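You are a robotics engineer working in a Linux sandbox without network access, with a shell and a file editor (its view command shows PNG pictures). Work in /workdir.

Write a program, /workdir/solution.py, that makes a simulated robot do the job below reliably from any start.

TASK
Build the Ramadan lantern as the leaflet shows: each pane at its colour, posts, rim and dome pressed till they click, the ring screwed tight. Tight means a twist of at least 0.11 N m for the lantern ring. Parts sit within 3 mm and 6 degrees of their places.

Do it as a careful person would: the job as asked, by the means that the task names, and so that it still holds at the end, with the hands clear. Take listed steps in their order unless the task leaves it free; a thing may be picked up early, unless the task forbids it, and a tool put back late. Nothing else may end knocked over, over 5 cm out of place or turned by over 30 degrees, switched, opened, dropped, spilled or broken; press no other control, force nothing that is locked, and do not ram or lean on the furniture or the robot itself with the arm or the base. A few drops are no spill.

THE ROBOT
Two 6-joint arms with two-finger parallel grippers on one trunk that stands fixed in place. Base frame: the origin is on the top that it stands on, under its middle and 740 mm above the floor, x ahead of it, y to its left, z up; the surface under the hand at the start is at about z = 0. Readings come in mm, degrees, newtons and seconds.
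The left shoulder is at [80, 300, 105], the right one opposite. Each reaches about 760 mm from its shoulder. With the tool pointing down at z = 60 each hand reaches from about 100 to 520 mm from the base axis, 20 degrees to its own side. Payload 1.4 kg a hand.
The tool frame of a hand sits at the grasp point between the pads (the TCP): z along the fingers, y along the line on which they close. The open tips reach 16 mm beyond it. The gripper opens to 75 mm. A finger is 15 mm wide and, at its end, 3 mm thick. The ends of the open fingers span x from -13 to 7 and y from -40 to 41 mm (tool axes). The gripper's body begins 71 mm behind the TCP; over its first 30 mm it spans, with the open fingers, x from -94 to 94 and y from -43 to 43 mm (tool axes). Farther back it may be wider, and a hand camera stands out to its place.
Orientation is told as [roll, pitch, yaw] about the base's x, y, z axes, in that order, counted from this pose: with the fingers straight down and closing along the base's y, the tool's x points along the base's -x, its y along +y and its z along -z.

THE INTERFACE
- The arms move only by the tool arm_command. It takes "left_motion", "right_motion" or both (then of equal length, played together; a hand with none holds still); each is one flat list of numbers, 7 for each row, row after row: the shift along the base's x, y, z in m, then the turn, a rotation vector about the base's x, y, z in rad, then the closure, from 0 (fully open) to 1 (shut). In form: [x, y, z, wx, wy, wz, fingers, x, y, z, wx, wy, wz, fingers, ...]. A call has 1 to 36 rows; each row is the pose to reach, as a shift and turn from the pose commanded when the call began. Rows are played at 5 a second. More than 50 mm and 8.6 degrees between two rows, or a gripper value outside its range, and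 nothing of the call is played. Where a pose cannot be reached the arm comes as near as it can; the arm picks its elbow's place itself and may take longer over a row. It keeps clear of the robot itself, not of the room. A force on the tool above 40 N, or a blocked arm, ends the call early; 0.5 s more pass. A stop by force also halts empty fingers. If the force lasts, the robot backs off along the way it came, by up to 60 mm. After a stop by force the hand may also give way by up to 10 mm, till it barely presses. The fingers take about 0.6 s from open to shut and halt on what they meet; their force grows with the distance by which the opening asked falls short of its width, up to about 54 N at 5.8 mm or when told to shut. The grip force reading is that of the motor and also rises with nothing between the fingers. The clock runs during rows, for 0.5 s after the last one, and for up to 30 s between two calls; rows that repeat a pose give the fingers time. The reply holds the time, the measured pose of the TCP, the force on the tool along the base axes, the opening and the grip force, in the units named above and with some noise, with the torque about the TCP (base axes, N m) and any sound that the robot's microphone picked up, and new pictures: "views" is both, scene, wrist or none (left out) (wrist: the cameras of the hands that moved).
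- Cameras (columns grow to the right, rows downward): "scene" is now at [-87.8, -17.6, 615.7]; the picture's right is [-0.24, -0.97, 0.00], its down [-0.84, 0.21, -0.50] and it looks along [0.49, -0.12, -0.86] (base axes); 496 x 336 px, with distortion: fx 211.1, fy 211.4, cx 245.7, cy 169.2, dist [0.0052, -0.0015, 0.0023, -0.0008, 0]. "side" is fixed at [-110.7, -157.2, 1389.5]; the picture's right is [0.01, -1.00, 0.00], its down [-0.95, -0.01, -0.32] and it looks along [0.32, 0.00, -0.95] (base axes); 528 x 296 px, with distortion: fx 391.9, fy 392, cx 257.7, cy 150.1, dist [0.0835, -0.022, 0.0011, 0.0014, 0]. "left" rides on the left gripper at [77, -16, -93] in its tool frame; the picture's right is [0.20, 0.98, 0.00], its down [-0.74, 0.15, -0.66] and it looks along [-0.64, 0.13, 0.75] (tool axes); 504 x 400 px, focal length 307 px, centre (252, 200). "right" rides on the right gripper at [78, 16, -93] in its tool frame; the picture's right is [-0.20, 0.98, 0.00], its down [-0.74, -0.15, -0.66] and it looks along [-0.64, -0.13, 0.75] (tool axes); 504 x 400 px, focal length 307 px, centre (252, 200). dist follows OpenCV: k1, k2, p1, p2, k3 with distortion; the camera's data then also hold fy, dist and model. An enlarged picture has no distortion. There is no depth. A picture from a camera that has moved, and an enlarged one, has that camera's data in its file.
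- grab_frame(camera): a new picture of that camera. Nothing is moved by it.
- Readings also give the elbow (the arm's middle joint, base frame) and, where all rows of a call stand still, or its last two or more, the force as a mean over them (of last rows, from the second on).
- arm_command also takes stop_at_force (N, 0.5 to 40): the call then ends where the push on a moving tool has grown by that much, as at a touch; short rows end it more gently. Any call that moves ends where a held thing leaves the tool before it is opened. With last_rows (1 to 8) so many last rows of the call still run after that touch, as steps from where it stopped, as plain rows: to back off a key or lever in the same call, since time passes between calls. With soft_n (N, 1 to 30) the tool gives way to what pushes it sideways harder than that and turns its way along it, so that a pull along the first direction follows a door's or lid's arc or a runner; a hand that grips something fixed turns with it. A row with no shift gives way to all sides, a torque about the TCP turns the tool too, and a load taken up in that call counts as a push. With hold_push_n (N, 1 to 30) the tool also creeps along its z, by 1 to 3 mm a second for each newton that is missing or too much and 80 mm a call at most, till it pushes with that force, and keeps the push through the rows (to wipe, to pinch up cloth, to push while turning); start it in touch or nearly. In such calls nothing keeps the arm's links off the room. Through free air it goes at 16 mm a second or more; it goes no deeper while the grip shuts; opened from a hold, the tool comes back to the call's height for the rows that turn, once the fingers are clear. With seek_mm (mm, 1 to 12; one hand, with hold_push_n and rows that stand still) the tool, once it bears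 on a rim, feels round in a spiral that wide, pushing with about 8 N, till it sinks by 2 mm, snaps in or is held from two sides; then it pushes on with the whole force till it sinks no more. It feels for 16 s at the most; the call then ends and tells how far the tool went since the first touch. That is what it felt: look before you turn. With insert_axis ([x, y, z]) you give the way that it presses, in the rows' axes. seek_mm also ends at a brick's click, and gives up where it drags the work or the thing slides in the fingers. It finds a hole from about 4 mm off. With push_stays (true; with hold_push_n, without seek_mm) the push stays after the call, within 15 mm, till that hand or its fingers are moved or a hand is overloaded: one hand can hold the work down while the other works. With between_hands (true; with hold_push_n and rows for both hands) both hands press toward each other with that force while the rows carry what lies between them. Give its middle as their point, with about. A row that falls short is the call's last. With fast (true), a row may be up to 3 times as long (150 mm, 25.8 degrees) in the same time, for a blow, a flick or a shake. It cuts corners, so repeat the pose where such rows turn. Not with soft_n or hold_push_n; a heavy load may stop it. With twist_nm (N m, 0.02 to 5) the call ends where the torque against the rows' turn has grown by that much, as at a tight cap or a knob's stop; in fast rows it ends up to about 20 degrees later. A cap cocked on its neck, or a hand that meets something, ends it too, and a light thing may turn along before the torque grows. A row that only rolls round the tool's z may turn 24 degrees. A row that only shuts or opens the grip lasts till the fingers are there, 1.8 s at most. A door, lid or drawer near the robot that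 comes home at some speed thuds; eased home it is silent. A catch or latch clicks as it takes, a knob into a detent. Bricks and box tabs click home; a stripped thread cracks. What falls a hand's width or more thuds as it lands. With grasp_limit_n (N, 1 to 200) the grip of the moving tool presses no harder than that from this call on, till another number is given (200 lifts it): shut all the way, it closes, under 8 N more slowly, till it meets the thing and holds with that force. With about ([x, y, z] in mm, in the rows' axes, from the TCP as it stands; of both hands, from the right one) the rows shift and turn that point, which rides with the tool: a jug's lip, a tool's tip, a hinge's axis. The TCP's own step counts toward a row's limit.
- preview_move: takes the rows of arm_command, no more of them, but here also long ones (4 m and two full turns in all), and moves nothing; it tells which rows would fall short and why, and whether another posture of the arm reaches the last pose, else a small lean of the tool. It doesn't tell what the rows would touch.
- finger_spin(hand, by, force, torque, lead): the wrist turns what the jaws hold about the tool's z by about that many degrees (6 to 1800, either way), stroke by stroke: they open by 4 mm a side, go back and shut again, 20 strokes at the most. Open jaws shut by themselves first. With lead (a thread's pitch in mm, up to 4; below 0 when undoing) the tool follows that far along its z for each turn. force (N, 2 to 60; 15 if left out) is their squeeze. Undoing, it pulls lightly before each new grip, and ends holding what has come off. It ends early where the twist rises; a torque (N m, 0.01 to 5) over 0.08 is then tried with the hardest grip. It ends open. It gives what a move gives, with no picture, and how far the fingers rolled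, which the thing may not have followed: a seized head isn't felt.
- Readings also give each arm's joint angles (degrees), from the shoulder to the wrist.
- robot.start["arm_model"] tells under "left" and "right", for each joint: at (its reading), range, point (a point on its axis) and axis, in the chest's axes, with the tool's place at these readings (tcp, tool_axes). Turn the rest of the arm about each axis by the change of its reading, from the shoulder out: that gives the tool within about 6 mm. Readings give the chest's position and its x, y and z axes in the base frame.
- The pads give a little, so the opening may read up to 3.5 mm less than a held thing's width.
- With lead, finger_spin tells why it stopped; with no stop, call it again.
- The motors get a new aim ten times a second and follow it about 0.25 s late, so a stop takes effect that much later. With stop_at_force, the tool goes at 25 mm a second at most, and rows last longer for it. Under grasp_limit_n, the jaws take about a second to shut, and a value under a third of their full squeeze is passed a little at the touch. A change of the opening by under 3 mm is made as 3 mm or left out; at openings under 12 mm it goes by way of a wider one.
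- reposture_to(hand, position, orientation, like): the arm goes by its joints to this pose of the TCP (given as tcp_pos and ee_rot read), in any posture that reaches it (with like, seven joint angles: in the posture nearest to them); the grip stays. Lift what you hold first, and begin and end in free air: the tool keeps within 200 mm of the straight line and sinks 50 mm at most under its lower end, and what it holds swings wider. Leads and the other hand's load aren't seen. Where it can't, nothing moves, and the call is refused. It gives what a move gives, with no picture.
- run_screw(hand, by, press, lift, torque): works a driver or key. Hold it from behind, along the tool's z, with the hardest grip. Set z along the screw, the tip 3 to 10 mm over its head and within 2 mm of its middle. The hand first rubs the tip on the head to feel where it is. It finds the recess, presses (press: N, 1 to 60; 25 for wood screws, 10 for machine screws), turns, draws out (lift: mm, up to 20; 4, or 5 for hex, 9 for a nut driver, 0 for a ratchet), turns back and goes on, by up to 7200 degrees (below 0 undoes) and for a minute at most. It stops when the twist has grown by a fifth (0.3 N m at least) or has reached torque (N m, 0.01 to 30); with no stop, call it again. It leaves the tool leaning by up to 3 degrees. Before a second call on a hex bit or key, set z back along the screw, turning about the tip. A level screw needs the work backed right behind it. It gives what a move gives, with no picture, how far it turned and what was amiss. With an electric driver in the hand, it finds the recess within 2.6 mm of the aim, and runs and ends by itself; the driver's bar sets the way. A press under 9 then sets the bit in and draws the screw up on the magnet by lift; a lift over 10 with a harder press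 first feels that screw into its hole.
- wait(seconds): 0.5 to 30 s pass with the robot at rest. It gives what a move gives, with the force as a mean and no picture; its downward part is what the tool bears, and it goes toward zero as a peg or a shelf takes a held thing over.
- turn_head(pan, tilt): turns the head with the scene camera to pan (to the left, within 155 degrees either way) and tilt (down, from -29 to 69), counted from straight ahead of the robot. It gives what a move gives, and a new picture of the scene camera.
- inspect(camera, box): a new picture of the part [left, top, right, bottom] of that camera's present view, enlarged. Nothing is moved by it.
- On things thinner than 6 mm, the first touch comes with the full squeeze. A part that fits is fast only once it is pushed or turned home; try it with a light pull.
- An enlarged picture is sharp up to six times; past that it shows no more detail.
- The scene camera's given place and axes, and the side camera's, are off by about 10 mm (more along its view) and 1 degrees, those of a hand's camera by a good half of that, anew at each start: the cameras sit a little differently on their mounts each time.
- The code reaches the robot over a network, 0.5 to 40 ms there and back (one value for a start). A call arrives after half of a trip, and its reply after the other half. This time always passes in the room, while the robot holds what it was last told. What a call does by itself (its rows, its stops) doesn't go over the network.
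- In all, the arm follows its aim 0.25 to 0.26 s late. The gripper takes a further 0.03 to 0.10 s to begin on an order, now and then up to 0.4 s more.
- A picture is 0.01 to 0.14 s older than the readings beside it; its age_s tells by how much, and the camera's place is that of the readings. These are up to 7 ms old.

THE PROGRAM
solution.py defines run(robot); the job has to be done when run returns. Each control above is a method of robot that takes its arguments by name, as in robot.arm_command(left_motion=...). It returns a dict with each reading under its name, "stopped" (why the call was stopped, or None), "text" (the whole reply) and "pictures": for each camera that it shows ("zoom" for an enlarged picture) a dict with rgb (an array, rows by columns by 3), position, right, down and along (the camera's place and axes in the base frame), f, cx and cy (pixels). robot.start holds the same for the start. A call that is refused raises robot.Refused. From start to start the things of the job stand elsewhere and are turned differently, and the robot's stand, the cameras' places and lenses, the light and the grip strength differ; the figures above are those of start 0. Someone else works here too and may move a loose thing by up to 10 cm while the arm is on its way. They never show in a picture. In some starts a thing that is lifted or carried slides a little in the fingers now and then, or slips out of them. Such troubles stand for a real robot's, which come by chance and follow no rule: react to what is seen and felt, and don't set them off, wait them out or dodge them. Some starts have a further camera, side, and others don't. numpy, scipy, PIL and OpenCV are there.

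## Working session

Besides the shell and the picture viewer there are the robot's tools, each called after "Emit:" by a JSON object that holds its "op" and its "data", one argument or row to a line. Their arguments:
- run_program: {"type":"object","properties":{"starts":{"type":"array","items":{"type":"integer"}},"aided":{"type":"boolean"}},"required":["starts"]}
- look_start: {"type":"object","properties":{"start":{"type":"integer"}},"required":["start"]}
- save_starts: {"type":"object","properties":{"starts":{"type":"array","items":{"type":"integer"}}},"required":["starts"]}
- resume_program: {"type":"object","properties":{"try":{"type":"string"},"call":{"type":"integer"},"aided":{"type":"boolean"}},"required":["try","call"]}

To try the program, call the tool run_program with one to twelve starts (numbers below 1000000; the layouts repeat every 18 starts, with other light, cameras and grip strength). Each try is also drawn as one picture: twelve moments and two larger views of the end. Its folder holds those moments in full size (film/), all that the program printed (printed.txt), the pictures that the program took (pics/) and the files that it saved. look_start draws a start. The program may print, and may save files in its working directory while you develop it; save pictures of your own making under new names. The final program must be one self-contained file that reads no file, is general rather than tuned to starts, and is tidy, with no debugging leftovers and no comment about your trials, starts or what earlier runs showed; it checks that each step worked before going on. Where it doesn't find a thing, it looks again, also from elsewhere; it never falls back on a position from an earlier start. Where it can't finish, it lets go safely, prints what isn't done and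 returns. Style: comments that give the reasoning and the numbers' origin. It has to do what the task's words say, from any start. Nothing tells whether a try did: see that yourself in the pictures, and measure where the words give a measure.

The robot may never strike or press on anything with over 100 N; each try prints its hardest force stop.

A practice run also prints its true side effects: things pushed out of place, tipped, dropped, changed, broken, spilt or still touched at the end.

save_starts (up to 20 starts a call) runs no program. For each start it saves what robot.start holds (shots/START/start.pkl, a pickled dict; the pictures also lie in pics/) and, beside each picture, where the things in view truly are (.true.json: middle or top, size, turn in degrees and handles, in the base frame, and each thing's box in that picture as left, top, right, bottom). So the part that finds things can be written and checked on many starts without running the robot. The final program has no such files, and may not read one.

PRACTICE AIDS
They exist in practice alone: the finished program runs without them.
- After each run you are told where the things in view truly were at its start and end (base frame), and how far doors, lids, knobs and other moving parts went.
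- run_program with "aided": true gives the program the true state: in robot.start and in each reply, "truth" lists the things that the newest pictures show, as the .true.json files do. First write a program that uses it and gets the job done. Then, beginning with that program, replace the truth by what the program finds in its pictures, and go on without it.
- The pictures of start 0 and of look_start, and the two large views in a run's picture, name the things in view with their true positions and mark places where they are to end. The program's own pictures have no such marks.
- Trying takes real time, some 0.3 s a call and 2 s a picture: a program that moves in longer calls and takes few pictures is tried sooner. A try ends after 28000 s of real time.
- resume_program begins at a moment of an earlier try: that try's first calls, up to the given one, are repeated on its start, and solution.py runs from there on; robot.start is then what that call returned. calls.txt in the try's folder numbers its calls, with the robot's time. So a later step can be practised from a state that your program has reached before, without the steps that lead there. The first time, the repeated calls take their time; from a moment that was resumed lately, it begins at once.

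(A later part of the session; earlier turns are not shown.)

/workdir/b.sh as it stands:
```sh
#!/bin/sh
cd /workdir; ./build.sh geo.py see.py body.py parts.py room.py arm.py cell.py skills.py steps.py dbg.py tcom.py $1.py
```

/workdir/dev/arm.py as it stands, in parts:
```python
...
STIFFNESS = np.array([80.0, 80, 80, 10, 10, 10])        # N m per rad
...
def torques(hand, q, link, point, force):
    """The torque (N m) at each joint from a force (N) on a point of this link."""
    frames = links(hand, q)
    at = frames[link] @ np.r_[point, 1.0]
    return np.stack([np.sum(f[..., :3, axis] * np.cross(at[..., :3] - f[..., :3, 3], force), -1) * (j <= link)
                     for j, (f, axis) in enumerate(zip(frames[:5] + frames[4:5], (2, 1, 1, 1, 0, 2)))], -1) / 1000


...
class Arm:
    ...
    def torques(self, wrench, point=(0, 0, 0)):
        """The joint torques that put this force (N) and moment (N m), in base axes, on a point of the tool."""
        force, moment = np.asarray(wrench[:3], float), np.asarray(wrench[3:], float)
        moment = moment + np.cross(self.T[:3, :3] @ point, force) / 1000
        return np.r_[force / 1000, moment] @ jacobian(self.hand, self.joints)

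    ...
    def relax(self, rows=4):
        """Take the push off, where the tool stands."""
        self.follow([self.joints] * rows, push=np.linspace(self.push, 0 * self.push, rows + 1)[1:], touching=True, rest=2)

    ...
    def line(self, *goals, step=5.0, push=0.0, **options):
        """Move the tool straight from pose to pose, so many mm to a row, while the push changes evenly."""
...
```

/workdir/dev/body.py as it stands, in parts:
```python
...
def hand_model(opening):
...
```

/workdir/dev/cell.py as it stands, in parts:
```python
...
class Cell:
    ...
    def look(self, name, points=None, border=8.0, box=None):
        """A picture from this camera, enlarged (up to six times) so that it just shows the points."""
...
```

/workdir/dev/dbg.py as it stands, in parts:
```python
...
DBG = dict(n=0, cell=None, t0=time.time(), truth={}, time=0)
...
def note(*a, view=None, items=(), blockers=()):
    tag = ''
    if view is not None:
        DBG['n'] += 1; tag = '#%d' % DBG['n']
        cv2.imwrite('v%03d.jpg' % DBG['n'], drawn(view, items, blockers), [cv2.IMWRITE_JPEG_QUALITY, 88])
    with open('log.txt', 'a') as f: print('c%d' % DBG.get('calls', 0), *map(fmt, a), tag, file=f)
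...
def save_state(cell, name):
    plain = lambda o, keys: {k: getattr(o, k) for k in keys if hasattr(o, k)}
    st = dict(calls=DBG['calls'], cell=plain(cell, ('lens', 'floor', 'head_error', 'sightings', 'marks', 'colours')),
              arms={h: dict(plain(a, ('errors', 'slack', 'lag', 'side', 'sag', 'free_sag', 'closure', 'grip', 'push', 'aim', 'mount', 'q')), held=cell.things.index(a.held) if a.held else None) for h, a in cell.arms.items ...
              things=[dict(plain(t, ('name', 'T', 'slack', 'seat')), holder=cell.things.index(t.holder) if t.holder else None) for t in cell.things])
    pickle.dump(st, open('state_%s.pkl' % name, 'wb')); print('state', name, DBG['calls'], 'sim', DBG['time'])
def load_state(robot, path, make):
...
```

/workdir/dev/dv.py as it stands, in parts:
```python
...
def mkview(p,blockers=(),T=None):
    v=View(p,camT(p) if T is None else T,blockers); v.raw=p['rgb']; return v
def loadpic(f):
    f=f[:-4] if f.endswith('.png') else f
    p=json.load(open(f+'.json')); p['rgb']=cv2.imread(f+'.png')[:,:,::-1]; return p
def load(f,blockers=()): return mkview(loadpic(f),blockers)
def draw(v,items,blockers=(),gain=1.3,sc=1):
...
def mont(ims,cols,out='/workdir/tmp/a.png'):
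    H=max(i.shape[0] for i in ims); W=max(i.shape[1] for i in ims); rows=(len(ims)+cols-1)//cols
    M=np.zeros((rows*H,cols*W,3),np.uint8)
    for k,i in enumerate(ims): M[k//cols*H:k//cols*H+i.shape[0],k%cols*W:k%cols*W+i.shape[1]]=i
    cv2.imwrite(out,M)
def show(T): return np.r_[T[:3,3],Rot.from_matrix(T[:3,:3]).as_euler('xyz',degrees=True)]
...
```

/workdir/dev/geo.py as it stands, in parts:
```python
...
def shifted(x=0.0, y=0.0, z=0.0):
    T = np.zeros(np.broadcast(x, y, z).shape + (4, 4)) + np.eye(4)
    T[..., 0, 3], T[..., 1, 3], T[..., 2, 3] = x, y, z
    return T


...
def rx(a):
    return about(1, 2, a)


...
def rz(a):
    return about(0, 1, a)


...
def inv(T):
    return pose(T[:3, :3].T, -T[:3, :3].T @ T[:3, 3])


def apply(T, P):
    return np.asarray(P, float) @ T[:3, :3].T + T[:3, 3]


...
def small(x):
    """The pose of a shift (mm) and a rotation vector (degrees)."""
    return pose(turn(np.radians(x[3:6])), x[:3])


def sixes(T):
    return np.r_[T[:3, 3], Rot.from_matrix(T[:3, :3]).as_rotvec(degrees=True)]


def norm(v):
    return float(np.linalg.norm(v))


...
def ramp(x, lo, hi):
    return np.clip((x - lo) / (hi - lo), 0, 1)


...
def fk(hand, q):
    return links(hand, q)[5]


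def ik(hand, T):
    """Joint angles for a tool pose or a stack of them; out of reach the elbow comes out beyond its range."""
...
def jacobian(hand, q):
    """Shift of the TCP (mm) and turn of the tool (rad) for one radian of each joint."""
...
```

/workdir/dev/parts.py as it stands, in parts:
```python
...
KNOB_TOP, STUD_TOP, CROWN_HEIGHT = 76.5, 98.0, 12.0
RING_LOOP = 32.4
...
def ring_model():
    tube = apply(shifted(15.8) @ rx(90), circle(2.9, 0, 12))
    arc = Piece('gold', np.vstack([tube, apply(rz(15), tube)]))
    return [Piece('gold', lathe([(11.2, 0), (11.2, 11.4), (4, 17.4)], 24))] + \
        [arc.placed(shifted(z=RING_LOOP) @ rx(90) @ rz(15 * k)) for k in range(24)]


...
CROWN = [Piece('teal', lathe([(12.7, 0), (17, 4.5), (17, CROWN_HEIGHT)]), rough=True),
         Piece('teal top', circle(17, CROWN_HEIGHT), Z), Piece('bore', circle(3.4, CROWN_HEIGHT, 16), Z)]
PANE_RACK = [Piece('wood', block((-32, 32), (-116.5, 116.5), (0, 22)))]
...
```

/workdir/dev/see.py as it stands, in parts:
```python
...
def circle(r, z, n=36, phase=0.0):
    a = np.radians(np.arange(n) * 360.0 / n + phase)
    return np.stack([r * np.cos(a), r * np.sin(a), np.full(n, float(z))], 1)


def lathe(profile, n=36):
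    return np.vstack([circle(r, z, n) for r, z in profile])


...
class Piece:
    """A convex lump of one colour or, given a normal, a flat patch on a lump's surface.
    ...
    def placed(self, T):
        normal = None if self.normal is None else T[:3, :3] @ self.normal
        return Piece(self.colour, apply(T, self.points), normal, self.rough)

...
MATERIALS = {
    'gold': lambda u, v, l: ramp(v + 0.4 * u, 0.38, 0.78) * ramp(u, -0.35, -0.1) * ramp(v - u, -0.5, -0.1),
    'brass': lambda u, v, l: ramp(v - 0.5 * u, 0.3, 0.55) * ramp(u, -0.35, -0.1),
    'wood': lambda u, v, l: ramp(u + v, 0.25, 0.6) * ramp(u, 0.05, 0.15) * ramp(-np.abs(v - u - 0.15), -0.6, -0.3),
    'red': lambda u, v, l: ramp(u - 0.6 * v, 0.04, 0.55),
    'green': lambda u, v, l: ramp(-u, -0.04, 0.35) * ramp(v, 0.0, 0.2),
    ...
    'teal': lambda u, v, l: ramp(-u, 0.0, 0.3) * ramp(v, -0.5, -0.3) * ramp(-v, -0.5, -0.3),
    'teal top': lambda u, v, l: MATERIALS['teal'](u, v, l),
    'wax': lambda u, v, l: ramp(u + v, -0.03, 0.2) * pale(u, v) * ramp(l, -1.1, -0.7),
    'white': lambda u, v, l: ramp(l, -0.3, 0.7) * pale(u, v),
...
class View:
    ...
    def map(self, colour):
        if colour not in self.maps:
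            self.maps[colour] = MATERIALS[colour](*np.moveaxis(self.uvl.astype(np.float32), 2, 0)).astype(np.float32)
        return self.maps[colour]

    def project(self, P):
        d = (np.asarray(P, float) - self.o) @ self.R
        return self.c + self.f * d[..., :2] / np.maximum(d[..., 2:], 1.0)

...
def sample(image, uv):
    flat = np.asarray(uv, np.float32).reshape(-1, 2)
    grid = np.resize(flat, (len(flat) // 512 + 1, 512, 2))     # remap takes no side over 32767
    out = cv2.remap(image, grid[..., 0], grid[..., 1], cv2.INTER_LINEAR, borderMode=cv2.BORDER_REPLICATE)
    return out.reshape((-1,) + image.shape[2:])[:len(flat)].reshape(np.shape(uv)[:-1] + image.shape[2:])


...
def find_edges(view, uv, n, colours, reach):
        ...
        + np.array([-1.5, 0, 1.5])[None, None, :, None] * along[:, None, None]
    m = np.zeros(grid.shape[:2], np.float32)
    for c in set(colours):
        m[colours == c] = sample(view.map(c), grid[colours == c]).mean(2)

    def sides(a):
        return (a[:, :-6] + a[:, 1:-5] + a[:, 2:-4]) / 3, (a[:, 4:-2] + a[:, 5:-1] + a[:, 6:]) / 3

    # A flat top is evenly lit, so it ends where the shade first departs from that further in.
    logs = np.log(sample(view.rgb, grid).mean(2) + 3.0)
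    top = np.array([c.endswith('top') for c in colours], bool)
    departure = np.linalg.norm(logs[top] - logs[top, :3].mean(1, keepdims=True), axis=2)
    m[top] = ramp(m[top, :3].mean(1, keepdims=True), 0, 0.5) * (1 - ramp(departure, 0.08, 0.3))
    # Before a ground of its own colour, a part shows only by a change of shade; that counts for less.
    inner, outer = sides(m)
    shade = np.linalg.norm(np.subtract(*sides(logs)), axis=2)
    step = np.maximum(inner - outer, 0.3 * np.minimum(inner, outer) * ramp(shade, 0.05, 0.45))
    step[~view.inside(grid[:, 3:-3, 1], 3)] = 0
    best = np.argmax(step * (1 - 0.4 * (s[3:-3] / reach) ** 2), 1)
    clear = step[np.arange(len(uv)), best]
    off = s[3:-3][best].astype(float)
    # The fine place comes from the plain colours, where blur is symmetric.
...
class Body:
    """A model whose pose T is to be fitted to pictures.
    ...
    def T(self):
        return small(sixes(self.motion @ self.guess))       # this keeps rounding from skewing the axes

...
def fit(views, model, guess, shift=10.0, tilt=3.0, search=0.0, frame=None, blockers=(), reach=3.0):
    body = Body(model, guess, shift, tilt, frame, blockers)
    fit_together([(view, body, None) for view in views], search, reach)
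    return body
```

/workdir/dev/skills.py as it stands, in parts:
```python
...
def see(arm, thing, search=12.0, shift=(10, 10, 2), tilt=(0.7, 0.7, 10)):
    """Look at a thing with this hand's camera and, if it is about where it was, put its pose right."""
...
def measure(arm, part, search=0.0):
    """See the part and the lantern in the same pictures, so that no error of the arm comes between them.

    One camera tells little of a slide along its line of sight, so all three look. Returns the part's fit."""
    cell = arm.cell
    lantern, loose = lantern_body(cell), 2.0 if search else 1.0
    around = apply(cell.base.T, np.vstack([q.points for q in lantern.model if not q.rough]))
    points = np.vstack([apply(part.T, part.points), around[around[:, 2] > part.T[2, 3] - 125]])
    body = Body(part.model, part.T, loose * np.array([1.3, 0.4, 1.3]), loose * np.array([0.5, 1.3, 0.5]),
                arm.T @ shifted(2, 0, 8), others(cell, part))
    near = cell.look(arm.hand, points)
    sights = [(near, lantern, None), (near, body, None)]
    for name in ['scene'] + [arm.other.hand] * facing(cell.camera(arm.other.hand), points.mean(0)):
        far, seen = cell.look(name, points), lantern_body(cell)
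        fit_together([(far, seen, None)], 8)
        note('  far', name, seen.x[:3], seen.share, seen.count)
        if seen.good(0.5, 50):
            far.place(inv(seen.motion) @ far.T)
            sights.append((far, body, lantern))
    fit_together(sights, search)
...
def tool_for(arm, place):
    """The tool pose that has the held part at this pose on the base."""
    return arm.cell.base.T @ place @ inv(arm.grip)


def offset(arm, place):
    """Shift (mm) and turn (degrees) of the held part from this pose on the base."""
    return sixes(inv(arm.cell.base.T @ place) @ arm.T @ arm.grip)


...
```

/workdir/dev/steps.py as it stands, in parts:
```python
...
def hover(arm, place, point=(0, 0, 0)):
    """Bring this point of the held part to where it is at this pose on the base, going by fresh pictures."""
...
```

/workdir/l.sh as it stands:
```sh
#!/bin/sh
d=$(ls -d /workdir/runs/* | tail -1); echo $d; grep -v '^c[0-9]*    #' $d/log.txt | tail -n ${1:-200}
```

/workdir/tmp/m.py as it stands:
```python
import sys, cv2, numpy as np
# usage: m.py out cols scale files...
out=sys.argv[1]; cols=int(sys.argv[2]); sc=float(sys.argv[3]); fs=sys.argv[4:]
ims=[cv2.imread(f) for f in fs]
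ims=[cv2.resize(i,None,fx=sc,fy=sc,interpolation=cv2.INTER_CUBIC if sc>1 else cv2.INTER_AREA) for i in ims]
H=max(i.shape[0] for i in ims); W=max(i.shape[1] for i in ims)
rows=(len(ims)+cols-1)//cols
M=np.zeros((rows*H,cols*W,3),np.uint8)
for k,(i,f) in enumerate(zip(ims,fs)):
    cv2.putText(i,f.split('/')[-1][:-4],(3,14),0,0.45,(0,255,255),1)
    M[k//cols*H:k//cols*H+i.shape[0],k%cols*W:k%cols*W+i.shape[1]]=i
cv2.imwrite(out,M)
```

View /workdir/tmp/a.png

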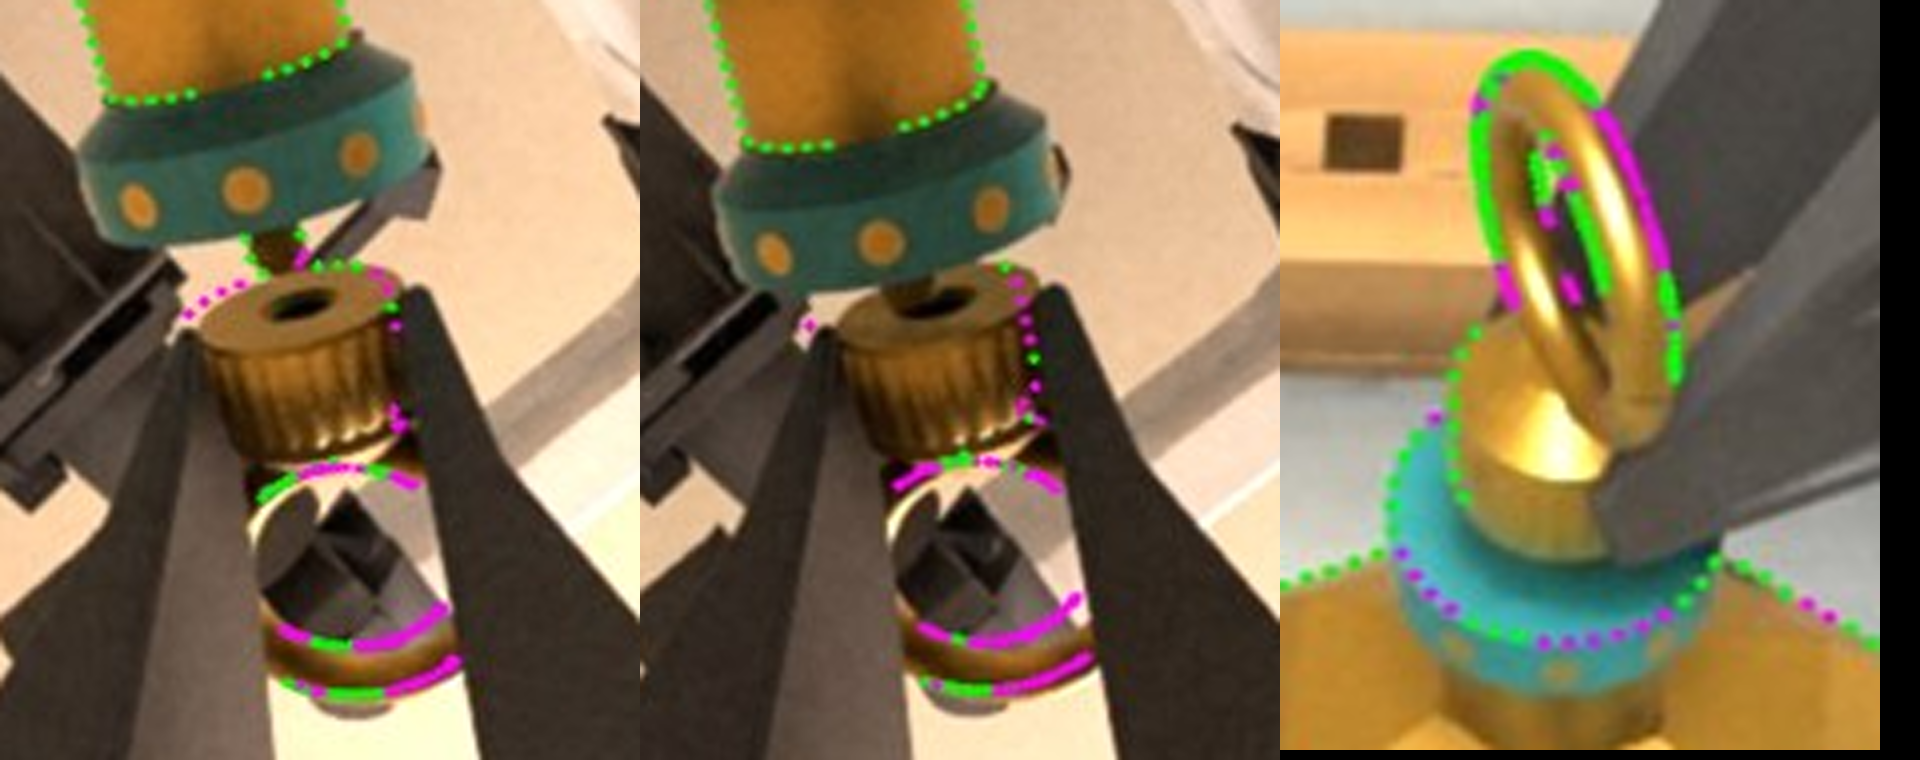

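```bash
cd /workdir; cat > tmp/c4.py <<'EOF'
exec(open('/workdir/dev/dv.py').read())
st=pickle.load(open('runs/032_start12/state_crown.pkl','rb'))
def go(run,n,k,h,w):
    fs=sorted(glob.glob('runs/%s/pics/*zoom*.png'%run))[-n:]
    a=st['arms'][h]; M=a['mount']@small(a['errors'][18:])
    v=mkview(loadpic(fs[k-1]),T=M); H=hand_model(w); out=[]; items=[]
    for part in (H[:3],H[3:6]):
        F=fit([v],part,np.eye(4),(1,4,1),0.1,reach=3); F=fit([v],part,F.T,(1,4,1),0.1,reach=2); out+=[F.T[:3,3],round(F.share,2)]; items.append((part,F.T))
    print(run,k,h,w,*out,'centre %.2f width %.2f'%((out[0][1]+out[2][1])/2,w+out[0][1]-out[2][1]))
    return draw(v,items,gain=1.5)
n33=len(glob.glob('runs/033_start12/v*.jpg'))
ims=[go('033_start12',n33,3,'right',36),go('033_start12',n33,6,'right',21),go('033_start12',n33,10,'right',21),go('032_start12',13,7,'left',30),go('030_start12',79,3,'left',3),go('030_start12',79,38,'right',23)]
mont(ims,3)
EOF
python3 tmp/c4.py
```

```text
033_start12 3 right 36 [-0.67  4.94 -0.51] 0.1 [-0.03  2.13  0.02] 0.04 centre 3.54 width 38.81
033_start12 6 right 21 [ 0.28 -0.46  0.17] 0.76 [ 0.06 -0.5   0.1 ] 0.68 centre -0.48 width 21.04
033_start12 10 right 21 [ 0.44 -0.45  0.29] 0.68 [-0.03 -0.55 -0.05] 0.73 centre -0.50 width 21.10
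032_start12 7 left 30 [-0.59  0.72 -0.23] 0.81 [-1.31 -0.51 -0.41] 0.78 centre 0.11 width 31.24
030_start12 3 left 3 [-0.69  0.5  -0.41] 0.8 [-0.37  0.14 -0.39] 0.96 centre 0.32 width 3.35
030_start12 38 right 23 [ 0.05 -0.4   0.04] 0.63 [-0.15 -0.58 -0.01] 0.69 centre -0.49 width 23.18
```

View /workdir/tmp/a.png

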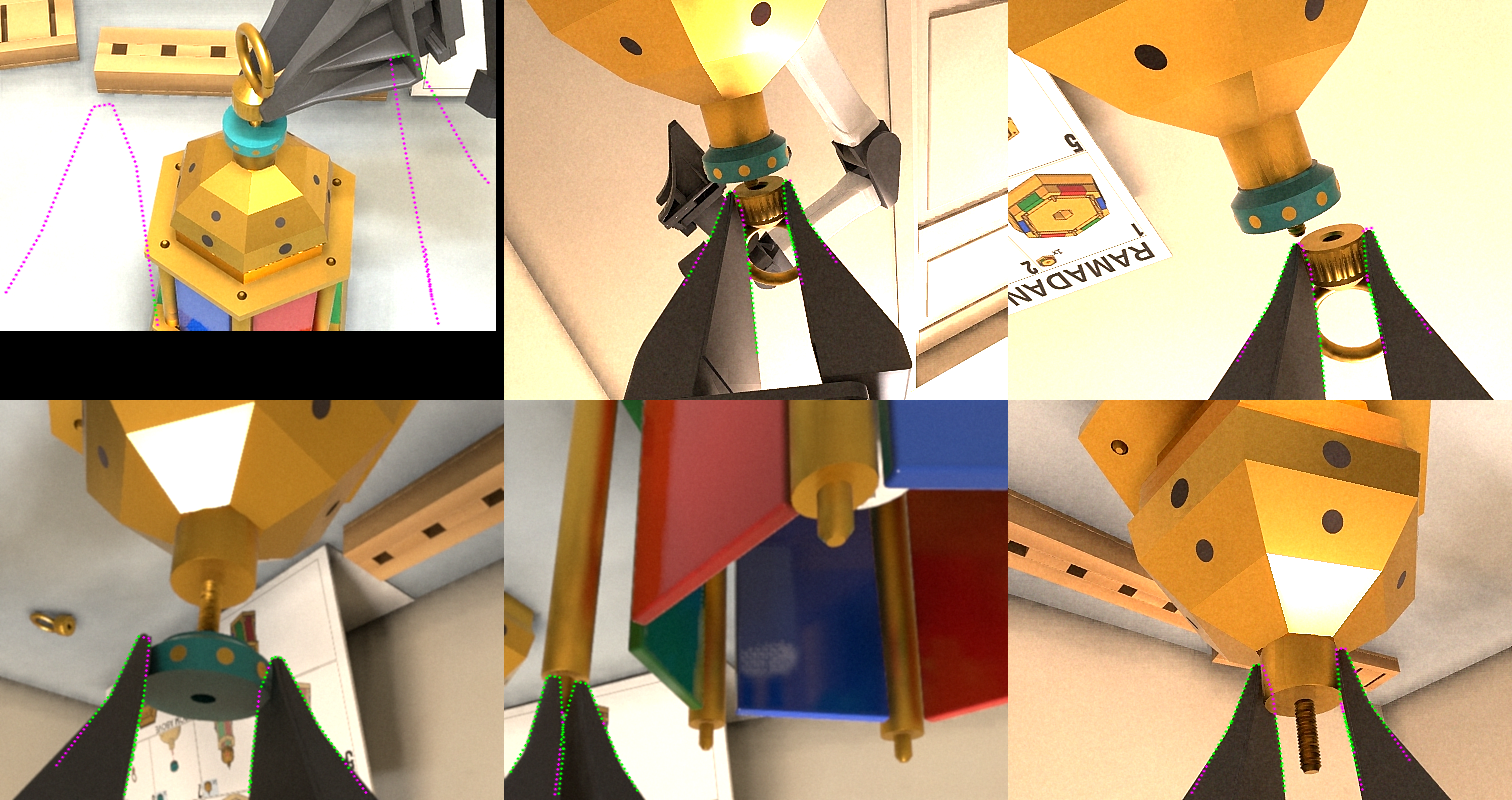

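```bash
cd /workdir; cat > tmp/c5.py <<'EOF'
exec(open('/workdir/dev/dv.py').read())
for nm in ('hover','turned'):
    st=pickle.load(open('runs/033_start12/state_%s.pkl'%nm,'rb')); a=st['arms']['right']
    q=a['q']; J=jacobian('right',q); C=J@np.diag(1/STIFFNESS)@J.T
    print(nm,'q',q,'lead',ik('right',a['aim'])-q,'sag',a['sag'],'side',a['side'],'free',a['free_sag']); print(' mm/N',np.diag(C)[:3]/1000,'deg/Nm',np.degrees(np.diag(C)[3:]), show(fk('right',q)))
EOF
python3 tmp/c5.py
```

```text
hover q [ 31.95  -6.76 104.92  54.34  70.45  65.46] lead [-0.13 -1.28  1.11 -2.07  0.76 -1.16] sag [ 0.17 -0.78  0.55 -1.62  0.46 -0.81] side [-1.   -1.    1.   -1.    0.71 -1.  ] free [ 0.2  -0.07 -0.25 -0.94  0.51 -0.42]
 mm/N [4.34 1.44 4.19] deg/Nm [ 6.02 10.87  2.44] [ 239.6  -19.1  234.9 -166.2   72.2  -52.9]
turned q [ 88.06 -15.82 117.71  28.28 -70.44 -38.79] lead [ 0.12  1.06 -1.01  1.72 -0.05 -1.07] sag [ 0.17 -0.78  0.55 -1.62  0.46 -0.81] side [ 1.  1. -1.  1. -1. -1.] free [ 0.2  -0.07 -0.25 -0.94  0.51 -0.42]
 mm/N [1.68 3.83 4.32] deg/Nm [12.33  2.68  4.33] [ 217.45   -8.25  240.61  178.73   77.53 -168.05]
```

```bash
cd /workdir; python3 - <<'EOF'
s=open('dev/parts.py').read()
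s=s.replace("""    return [Piece('gold', lathe([(11.2, 0), (11.2, 11.4), (4, 17.4)], 24))] + \\
        [arc.placed(shifted(z=RING_LOOP) @ rx(90) @ rz(15 * k)) for k in range(24)]""",
"""    nut = [Piece('gold', lathe([(11.2, 0), (11.2, 11.4), (4, 17.4)], 24)),
           Piece('gold face', circle(11.1, 0), -Z), Piece('bore', circle(3.4, 0, 16), -Z)]
    return nut + [arc.placed(shifted(z=RING_LOOP) @ rx(90) @ rz(15 * k)) for k in range(24)]""").replace('teal top','teal face')
open('dev/parts.py','w').write(s)
s=open('dev/see.py').read()
s=s.replace("""    'teal top': lambda u, v, l: MATERIALS['teal'](u, v, l),
""","")
s=s.replace("MATERIALS[colour](*np.moveaxis","MATERIALS[colour.split()[0]](*np.moveaxis")
s=s.replace("A flat top is evenly lit","A flat face is evenly lit").replace("c.endswith('top')","c.endswith('face')")
s=s.replace("    top = np.array([c.ends","    flat = np.array([c.ends").replace("logs[top] - logs[top, :3]","logs[flat] - logs[flat, :3]").replace("m[top] = ramp(m[top, :3]","m[flat] = ramp(m[flat, :3]")
open('dev/see.py','w').write(s)
EOF
ls runs/033_start12/pics/*.png | tr '\n' ' ' | sed 's/runs.033_start12.pics.//g'
cat > tmp/c4.py <<'EOF'
exec(open('/workdir/dev/dv.py').read())
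st=pickle.load(open('runs/033_start12/state_hover.pkl','rb')); a=st['arms']['right']; M=a['mount']@small(a['errors'][18:])
fs=sorted(glob.glob('runs/033_start12/pics/*zoom*.png')); ims=[]
R=ring_model()
for k,w in ((2,36),(3,21),(5,21),(9,21)):
    v=mkview(loadpic(fs[k]),[(hand_model(w),np.eye(4))],T=M)
    G=a['grip'] if w==21 else shifted(0,0,13)@a['grip']
    F=fit([v],R,G,4,3,search=8); F=fit([v],R,F.T,4,3); print(sixes(F.T@inv(a['grip'])),F.T[:3,3],F.share,F.count)
    im=draw(v,[(R,F.T)],sc=1 if w==36 else 3); c=((v.project(apply(F.T,(0,0,20))))*3).astype(int)
    ims.append(im if w==36 else im[c[1]-220:c[1]+220,c[0]-160:c[0]+160])
mont(ims,4)
EOF
python3 tmp/c4.py
```

```text
763_zoom.png 765_zoom.png 769_zoom.png 771_zoom.png 778_zoom.png 779_zoom.png 781_zoom.png 782_zoom.png 785_zoom.png 786_zoom.png 793_zoom.png 794_zoom.png 796_zoom.png 797_zoom.png [-4.16  3.04 36.85  0.27  1.48 -0.15] [ 3.58  0.55 52.96] 0.9158576051779935 283
[-4.19  4.6  11.97 -0.26  0.06 -0.22] [ 3.15  2.25 28.29] 0.8535564853556485 204
[ 4.73 -1.89  5.81  1.88 -7.35 -4.6 ] [ 9.69 -5.33 22.82] 0.3532608695652174 65
[ 1.88 -2.12 10.23  3.26 -9.17 -6.01] [ 6.19 -6.08 27.3 ] 0.3131868131868132 57
```

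View /workdir/tmp/a.png

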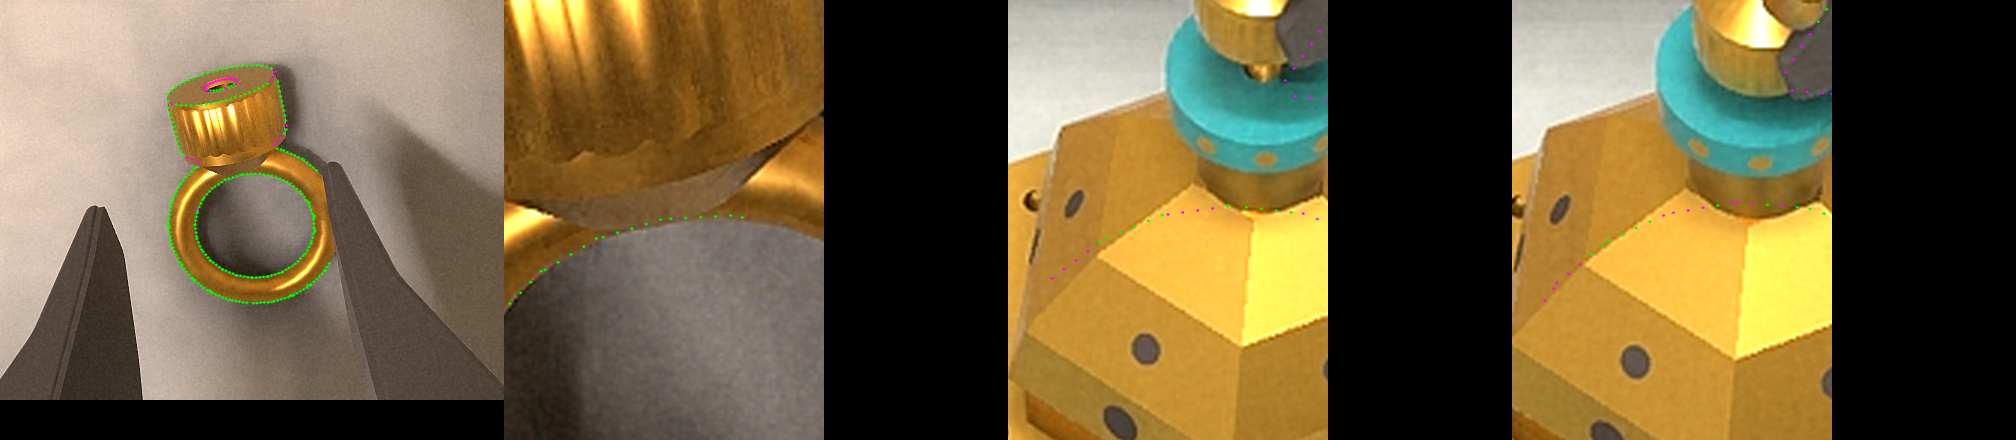

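```bash
cd /workdir; python3 - <<'EOF'
s=open('dev/see.py').read()
i=s.index("    # A flat face is evenly lit"); j=s.index("    # Before a ground of its own colour")
s=s[:i]+"""    # A flat face is evenly lit, so its outer edge, or that of a bore in it, is where the shade departs from its own.
    logs = np.log(sample(view.rgb, grid).mean(2) + 3.0)
    face, bore = np.array([c.endswith('face') for c in colours], bool), colours == 'bore'

    def departure(rows, end):
        return ramp(np.linalg.norm(logs[rows] - logs[rows, end].mean(1, keepdims=True), axis=2), 0.08, 0.3)

    m[face] = ramp(m[face, :3].mean(1, keepdims=True), 0, 0.5) * (1 - departure(face, slice(3)))
    m[bore] = departure(bore, slice(-3, None))
"""+s[j:]
open('dev/see.py','w').write(s)
EOF
sed -i 's/((2,36),(3,21),(5,21),(9,21))/((3,36),(4,21),(6,21),(10,21))/' tmp/c4.py; python3 tmp/c4.py
```

```text
[-4.29  4.56 12.07 -0.58  0.02 -0.09] [ 3.04  2.31 28.4 ] 0.9430199430199431 331
[-0.07  1.76  0.07  0.05 -1.15 -0.27] [ 6.92 -0.69 16.52] 0.648 81
[ 0.28  2.03 -0.26  0.56 -1.1  -0.15] [ 7.29 -0.54 16.16] 0.6198347107438017 75
[-0.38  1.53  0.97 -0.73 -1.77  2.28] [ 6.53 -0.37 17.53] 0.6194029850746269 83
```

View /workdir/tmp/a.png

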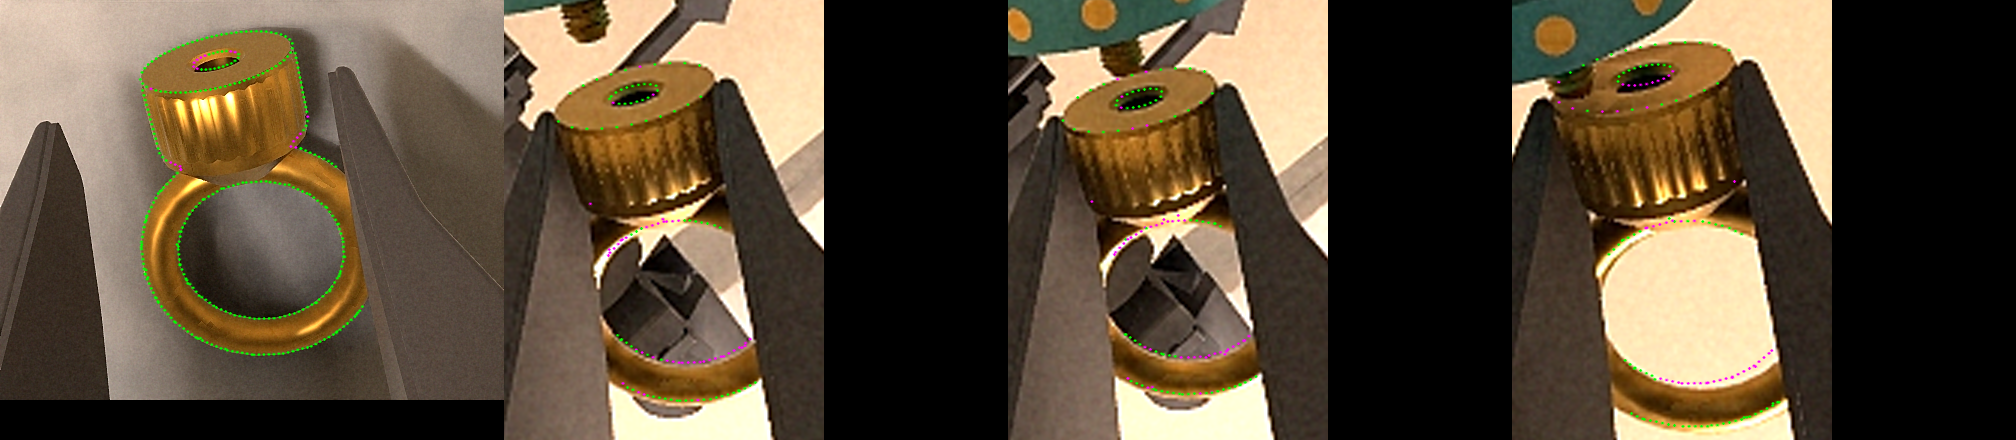

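```bash
cd /workdir; python3 - <<'EOF'
s=open('dev/skills.py').read()
a="""    near = cell.look(arm.hand, points)
"""
s=s.replace(a,"")
s=s.replace("""    body = Body(part.model, part.T, loose""",a+"""    body = Body(part.model, part.T, loose""")
open('dev/skills.py','w').write(s)
EOF
cat > dev/t18.py <<'EOF'
def main(robot):
    cell=load_state(robot,'/workdir/runs/033_start12/state_hover.pkl',make)
    ring=cell.ring; arm=cell.right
    seat=cell.crown.seat@shifted(z=CROWN_HEIGHT)@rz(90)
    measure(arm,ring,3)
    seat=seat@rz(-20)
    entry=shifted(z=9.5)@seat
    arm.line(shifted(z=4)@arm.T)
    hover(arm,shifted(z=5)@entry)
    hover(arm,shifted(z=2)@entry)
    def rep(*t): L=DBG['last']; note(*t,offset(arm,seat),'F',np.array(L['right_contact_force']),np.array(L['right_ft_torque']),arm.width)
    def push(f): return arm.torques(np.r_[-f*Z,0,0,0],arm.grip[:3,3])
    arm.line(tool_for(arm,shifted(z=-3)@entry),step=1.5,touching=True); rep('down')
    measure(arm,ring); rep('seen')
    arm.line(tool_for(arm,shifted(z=-3)@entry),step=0.5,push=push(3),touching=True); rep('push')
    measure(arm,ring); rep('seen')
    if norm(offset(arm,seat)[:2])>1.8: return
    z=offset(arm,seat)[2]
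    for a in range(20,81,20):
        arm.line(*[tool_for(arm,shifted(z=z-1)@seat@rz(-b)) for b in (a-10,a)],step=6,push=push(3),touching=True); rep('turn',a)
    measure(arm,ring); rep('seen')
    arm.relax(); rep('relaxed')
    save_state(cell,'turned')
    arm.line(shifted(z=2)@arm.T,step=1,push=push(-1.5),touching=True); rep('pull')
    measure(arm,ring); rep('seen')
EOF
./b.sh t18
```

```text
(no output)
```

Emit:
{"op": "resume_program", "data": {
  "try": "033_start12",
  "call": 720,
  "aided": true
}}

```text
start 12: the program ran to its end; ended at 1264 s after 31 calls; force stops 0; side effects: fl ring is still touched; picture: runs/034_start12/film.png
truly, at the start (base frame, mm): lantern base middle [335.0, -110.0, 19.0], turned -87.0 degrees; lantern candle middle [337.0, 400.0, 29.0], turned -149.0 degrees; red pane middle [461.0, 346.0, 56.0], turned 10.0 degrees; green pane middle [475.0, 268.0, 56.0], turned 10.0 degrees; blue pane middle [488.0, 189.0, 56.0], turned 10.0 degrees; red pane middle [468.0, 307.0, 56.0], turned 10.0 degrees; green pane middle [481.0, 228.0, 56.0], turned 10.0 degrees; blue pane middle [495.0, 149.0, 56.0], turned 10.0 degrees; lantern crown middle [174.0, -211.0, 6.0], turned -109.0 degrees; lantern post middle [452.0, 92.0, 54.0], turned -92.0 degrees; lantern post middle [451.0, 52.0, 54.0], turned -92.0 degrees; lantern post middle [449.0, 12.0, 54.0], turned -92.0 degrees; lantern post middle [448.0, -28.0, 54.0], turned -92.0 degrees; lantern post middle [447.0, -68.0, 54.0], turned -92.0 degrees; lantern post middle [445.0, -108.0, 54.0], turned -92.0 degrees; lantern rim middle [295.0, 138.0, 8.0], turned 111.0 degrees
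truly, at the end (base frame, mm): lantern base middle [231.0, -13.0, 19.0], turned -67.0 degrees; red pane middle [186.0, -31.0, 67.0], turned -67.0 degrees; green pane middle [225.0, -61.0, 67.0], turned -7.0 degrees; blue pane middle [193.0, 17.0, 67.0], turned -127.0 degrees; lantern crown middle [231.0, -13.0, 208.0], turned -88.0 degrees; lantern post middle [209.0, 39.0, 79.0], turned -98.0 degrees; lantern post middle [176.0, -6.0, 79.0], turned -8.0 degrees; lantern rim middle [231.0, -13.0, 128.0], turned 173.0 degrees; lantern dome middle [231.0, -13.0, 175.0], turned 53.0 degrees; lantern ring middle [231.0, -13.0, 246.0], turned 99.0 degrees; post rack middle [449.0, -8.0, 14.0], turned -92.0 degrees; pane rack middle [477.0, 250.0, 11.0], turned -80.0 degrees; lantern leaflet middle [484.0, -355.0, 147.0], turned -90.0 degrees
state turned 748 sim 1262.6
real 228 sim 1264 calls 751 arm 121 pics 12
```

```bash
cd /workdir; ./l.sh 90 | grep -v '  far \| lantern ';  d=$(ls -d runs/* | tail -1); python3 tmp/m.py tmp/a.png 4 1 $(ls $d/v*.jpg | tail -8)
```

```text
/workdir/runs/034_start12
c722 held [-0.79 0.88 0.69] [ 0.01 -1.09 -0.08] 0.61 174 rel [ -0.64 -2. 228.95 0.96 -0.1 90.28] 
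c726 held [ 0.05 0.07 -0.51] [-0.09 0.18 -0.04] 0.74 187 rel [ -1.99 -3.72 232.65 0.07 -0.26 70.41] 
c728 hover 5.03 [ 1.97 -0.86 -1.18 -0.07 -0.24 -0.27] 
c730 held [-0. -0.02 -0.06] [-0.09 0.09 0.07] 0.71 178 rel [ 0.82 0.52 227.97 -0.2 -0.17 70.03] 
c732 hover 2.16 [-1.77 -1.02 -0.33 0.02 -0.04 0.06] 
c735 held [-0.03 0.04 -0.03] [-0.08 0.04 0.03] 0.70 169 rel [ -0.48 0.11 226.27 -0.24 -0.08 70.16] 
c735 hover 0.80 [-0.06 0.49 -0.63 -0.24 -0.08 0.15] 
c736 down [ 0.24 -0.22 8.42 0.04 -0.12 -0.13] F [0. 0.3 1.1] [-0.05 0.03 -0.03] 20.90 
c738 held [-0.19 0.08 0.18] [ 0. -0.04 0.02] 0.74 169 rel [ 0.01 -1.44 224.72 0.03 -0.19 69.86] 
c738 seen [-1.36 -0.5 9.32 0.03 -0.19 -0.14] F [0. 0.3 1.1] [-0.05 0.03 -0.03] 20.90 
c739 push [-0.09 0.27 8.06 0.19 -0.23 -0.15] F [0.1 0. 3.4] [ 0.01 0.05 -0.01] 20.90 
c741 held [ 0.34 -0.13 0. ] [ 0.12 -0.37 0.19] 0.77 174 rel [ 0.67 0.65 221.7 0.4 0.04 69.21] 
c741 seen [ 0.84 -0.41 6.3 0.4 0.04 -0.79] F [0.1 0. 3.4] [ 0.01 0.05 -0.01] 20.90 
c742 turn 20 [ 2.55 -1.32 6.11 0.21 -0.06 -21.17] F [3.3 0.6 3.4] [-0.04 0.12 0.02] 20.90 
c743 turn 40 [ 2.77 -2.11 7.62 0.3 -0.07 -40.85] F [1.8 0.4 1.4] [0.01 0.04 0.06] 20.90 
c744 turn 60 [ 2.51 -2.62 6.88 0.51 -0.34 -60.94] F [ 3.3 -0.4 0.5] [ 0.1 -0.02 0.01] 20.90 
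c745 turn 80 [ 1.89 -2.85 6.12 0.31 -0.56 -80.62] F [3.8 0.3 1.1] [ 0.07 -0.01 0.05] 20.90 
c747 held [0.9 0.04 0.88] [ 0.03 0.22 -0.03] 0.51 46 rel [ 0.93 0.25 220.13 0.98 -0.25 -10.11] 
c747 seen [ 0.56 -0.79 4.73 0.65 -0.89 -80.11] F [3.8 0.3 1.1] [ 0.07 -0.01 0.05] 20.90 
c748 relaxed [ 0.58 -0.67 2.88 0.56 -0.96 -80.11] F [ 2.9 1.2 -2.2] [-0.13 0.05 0.06] 20.90 
c749 pull [ 0.81 -0.66 3.48 0.57 -0.99 -80.35] F [ 4.9 -0.3 -4.5] [ 0.08 0.05 -0.01] 20.90 
c751 held [0.13 0.02 0.11] [ 0.03 -0.08 -0.03] 0.56 48 rel [ 0.91 0.26 220.05 1.34 -0.35 -10.35] 
c751 seen [ 0.56 -0.77 4.65 0.87 -1.23 -80.34] F [ 4.9 -0.3 -4.5] [ 0.08 0.05 -0.01] 20.90 
```

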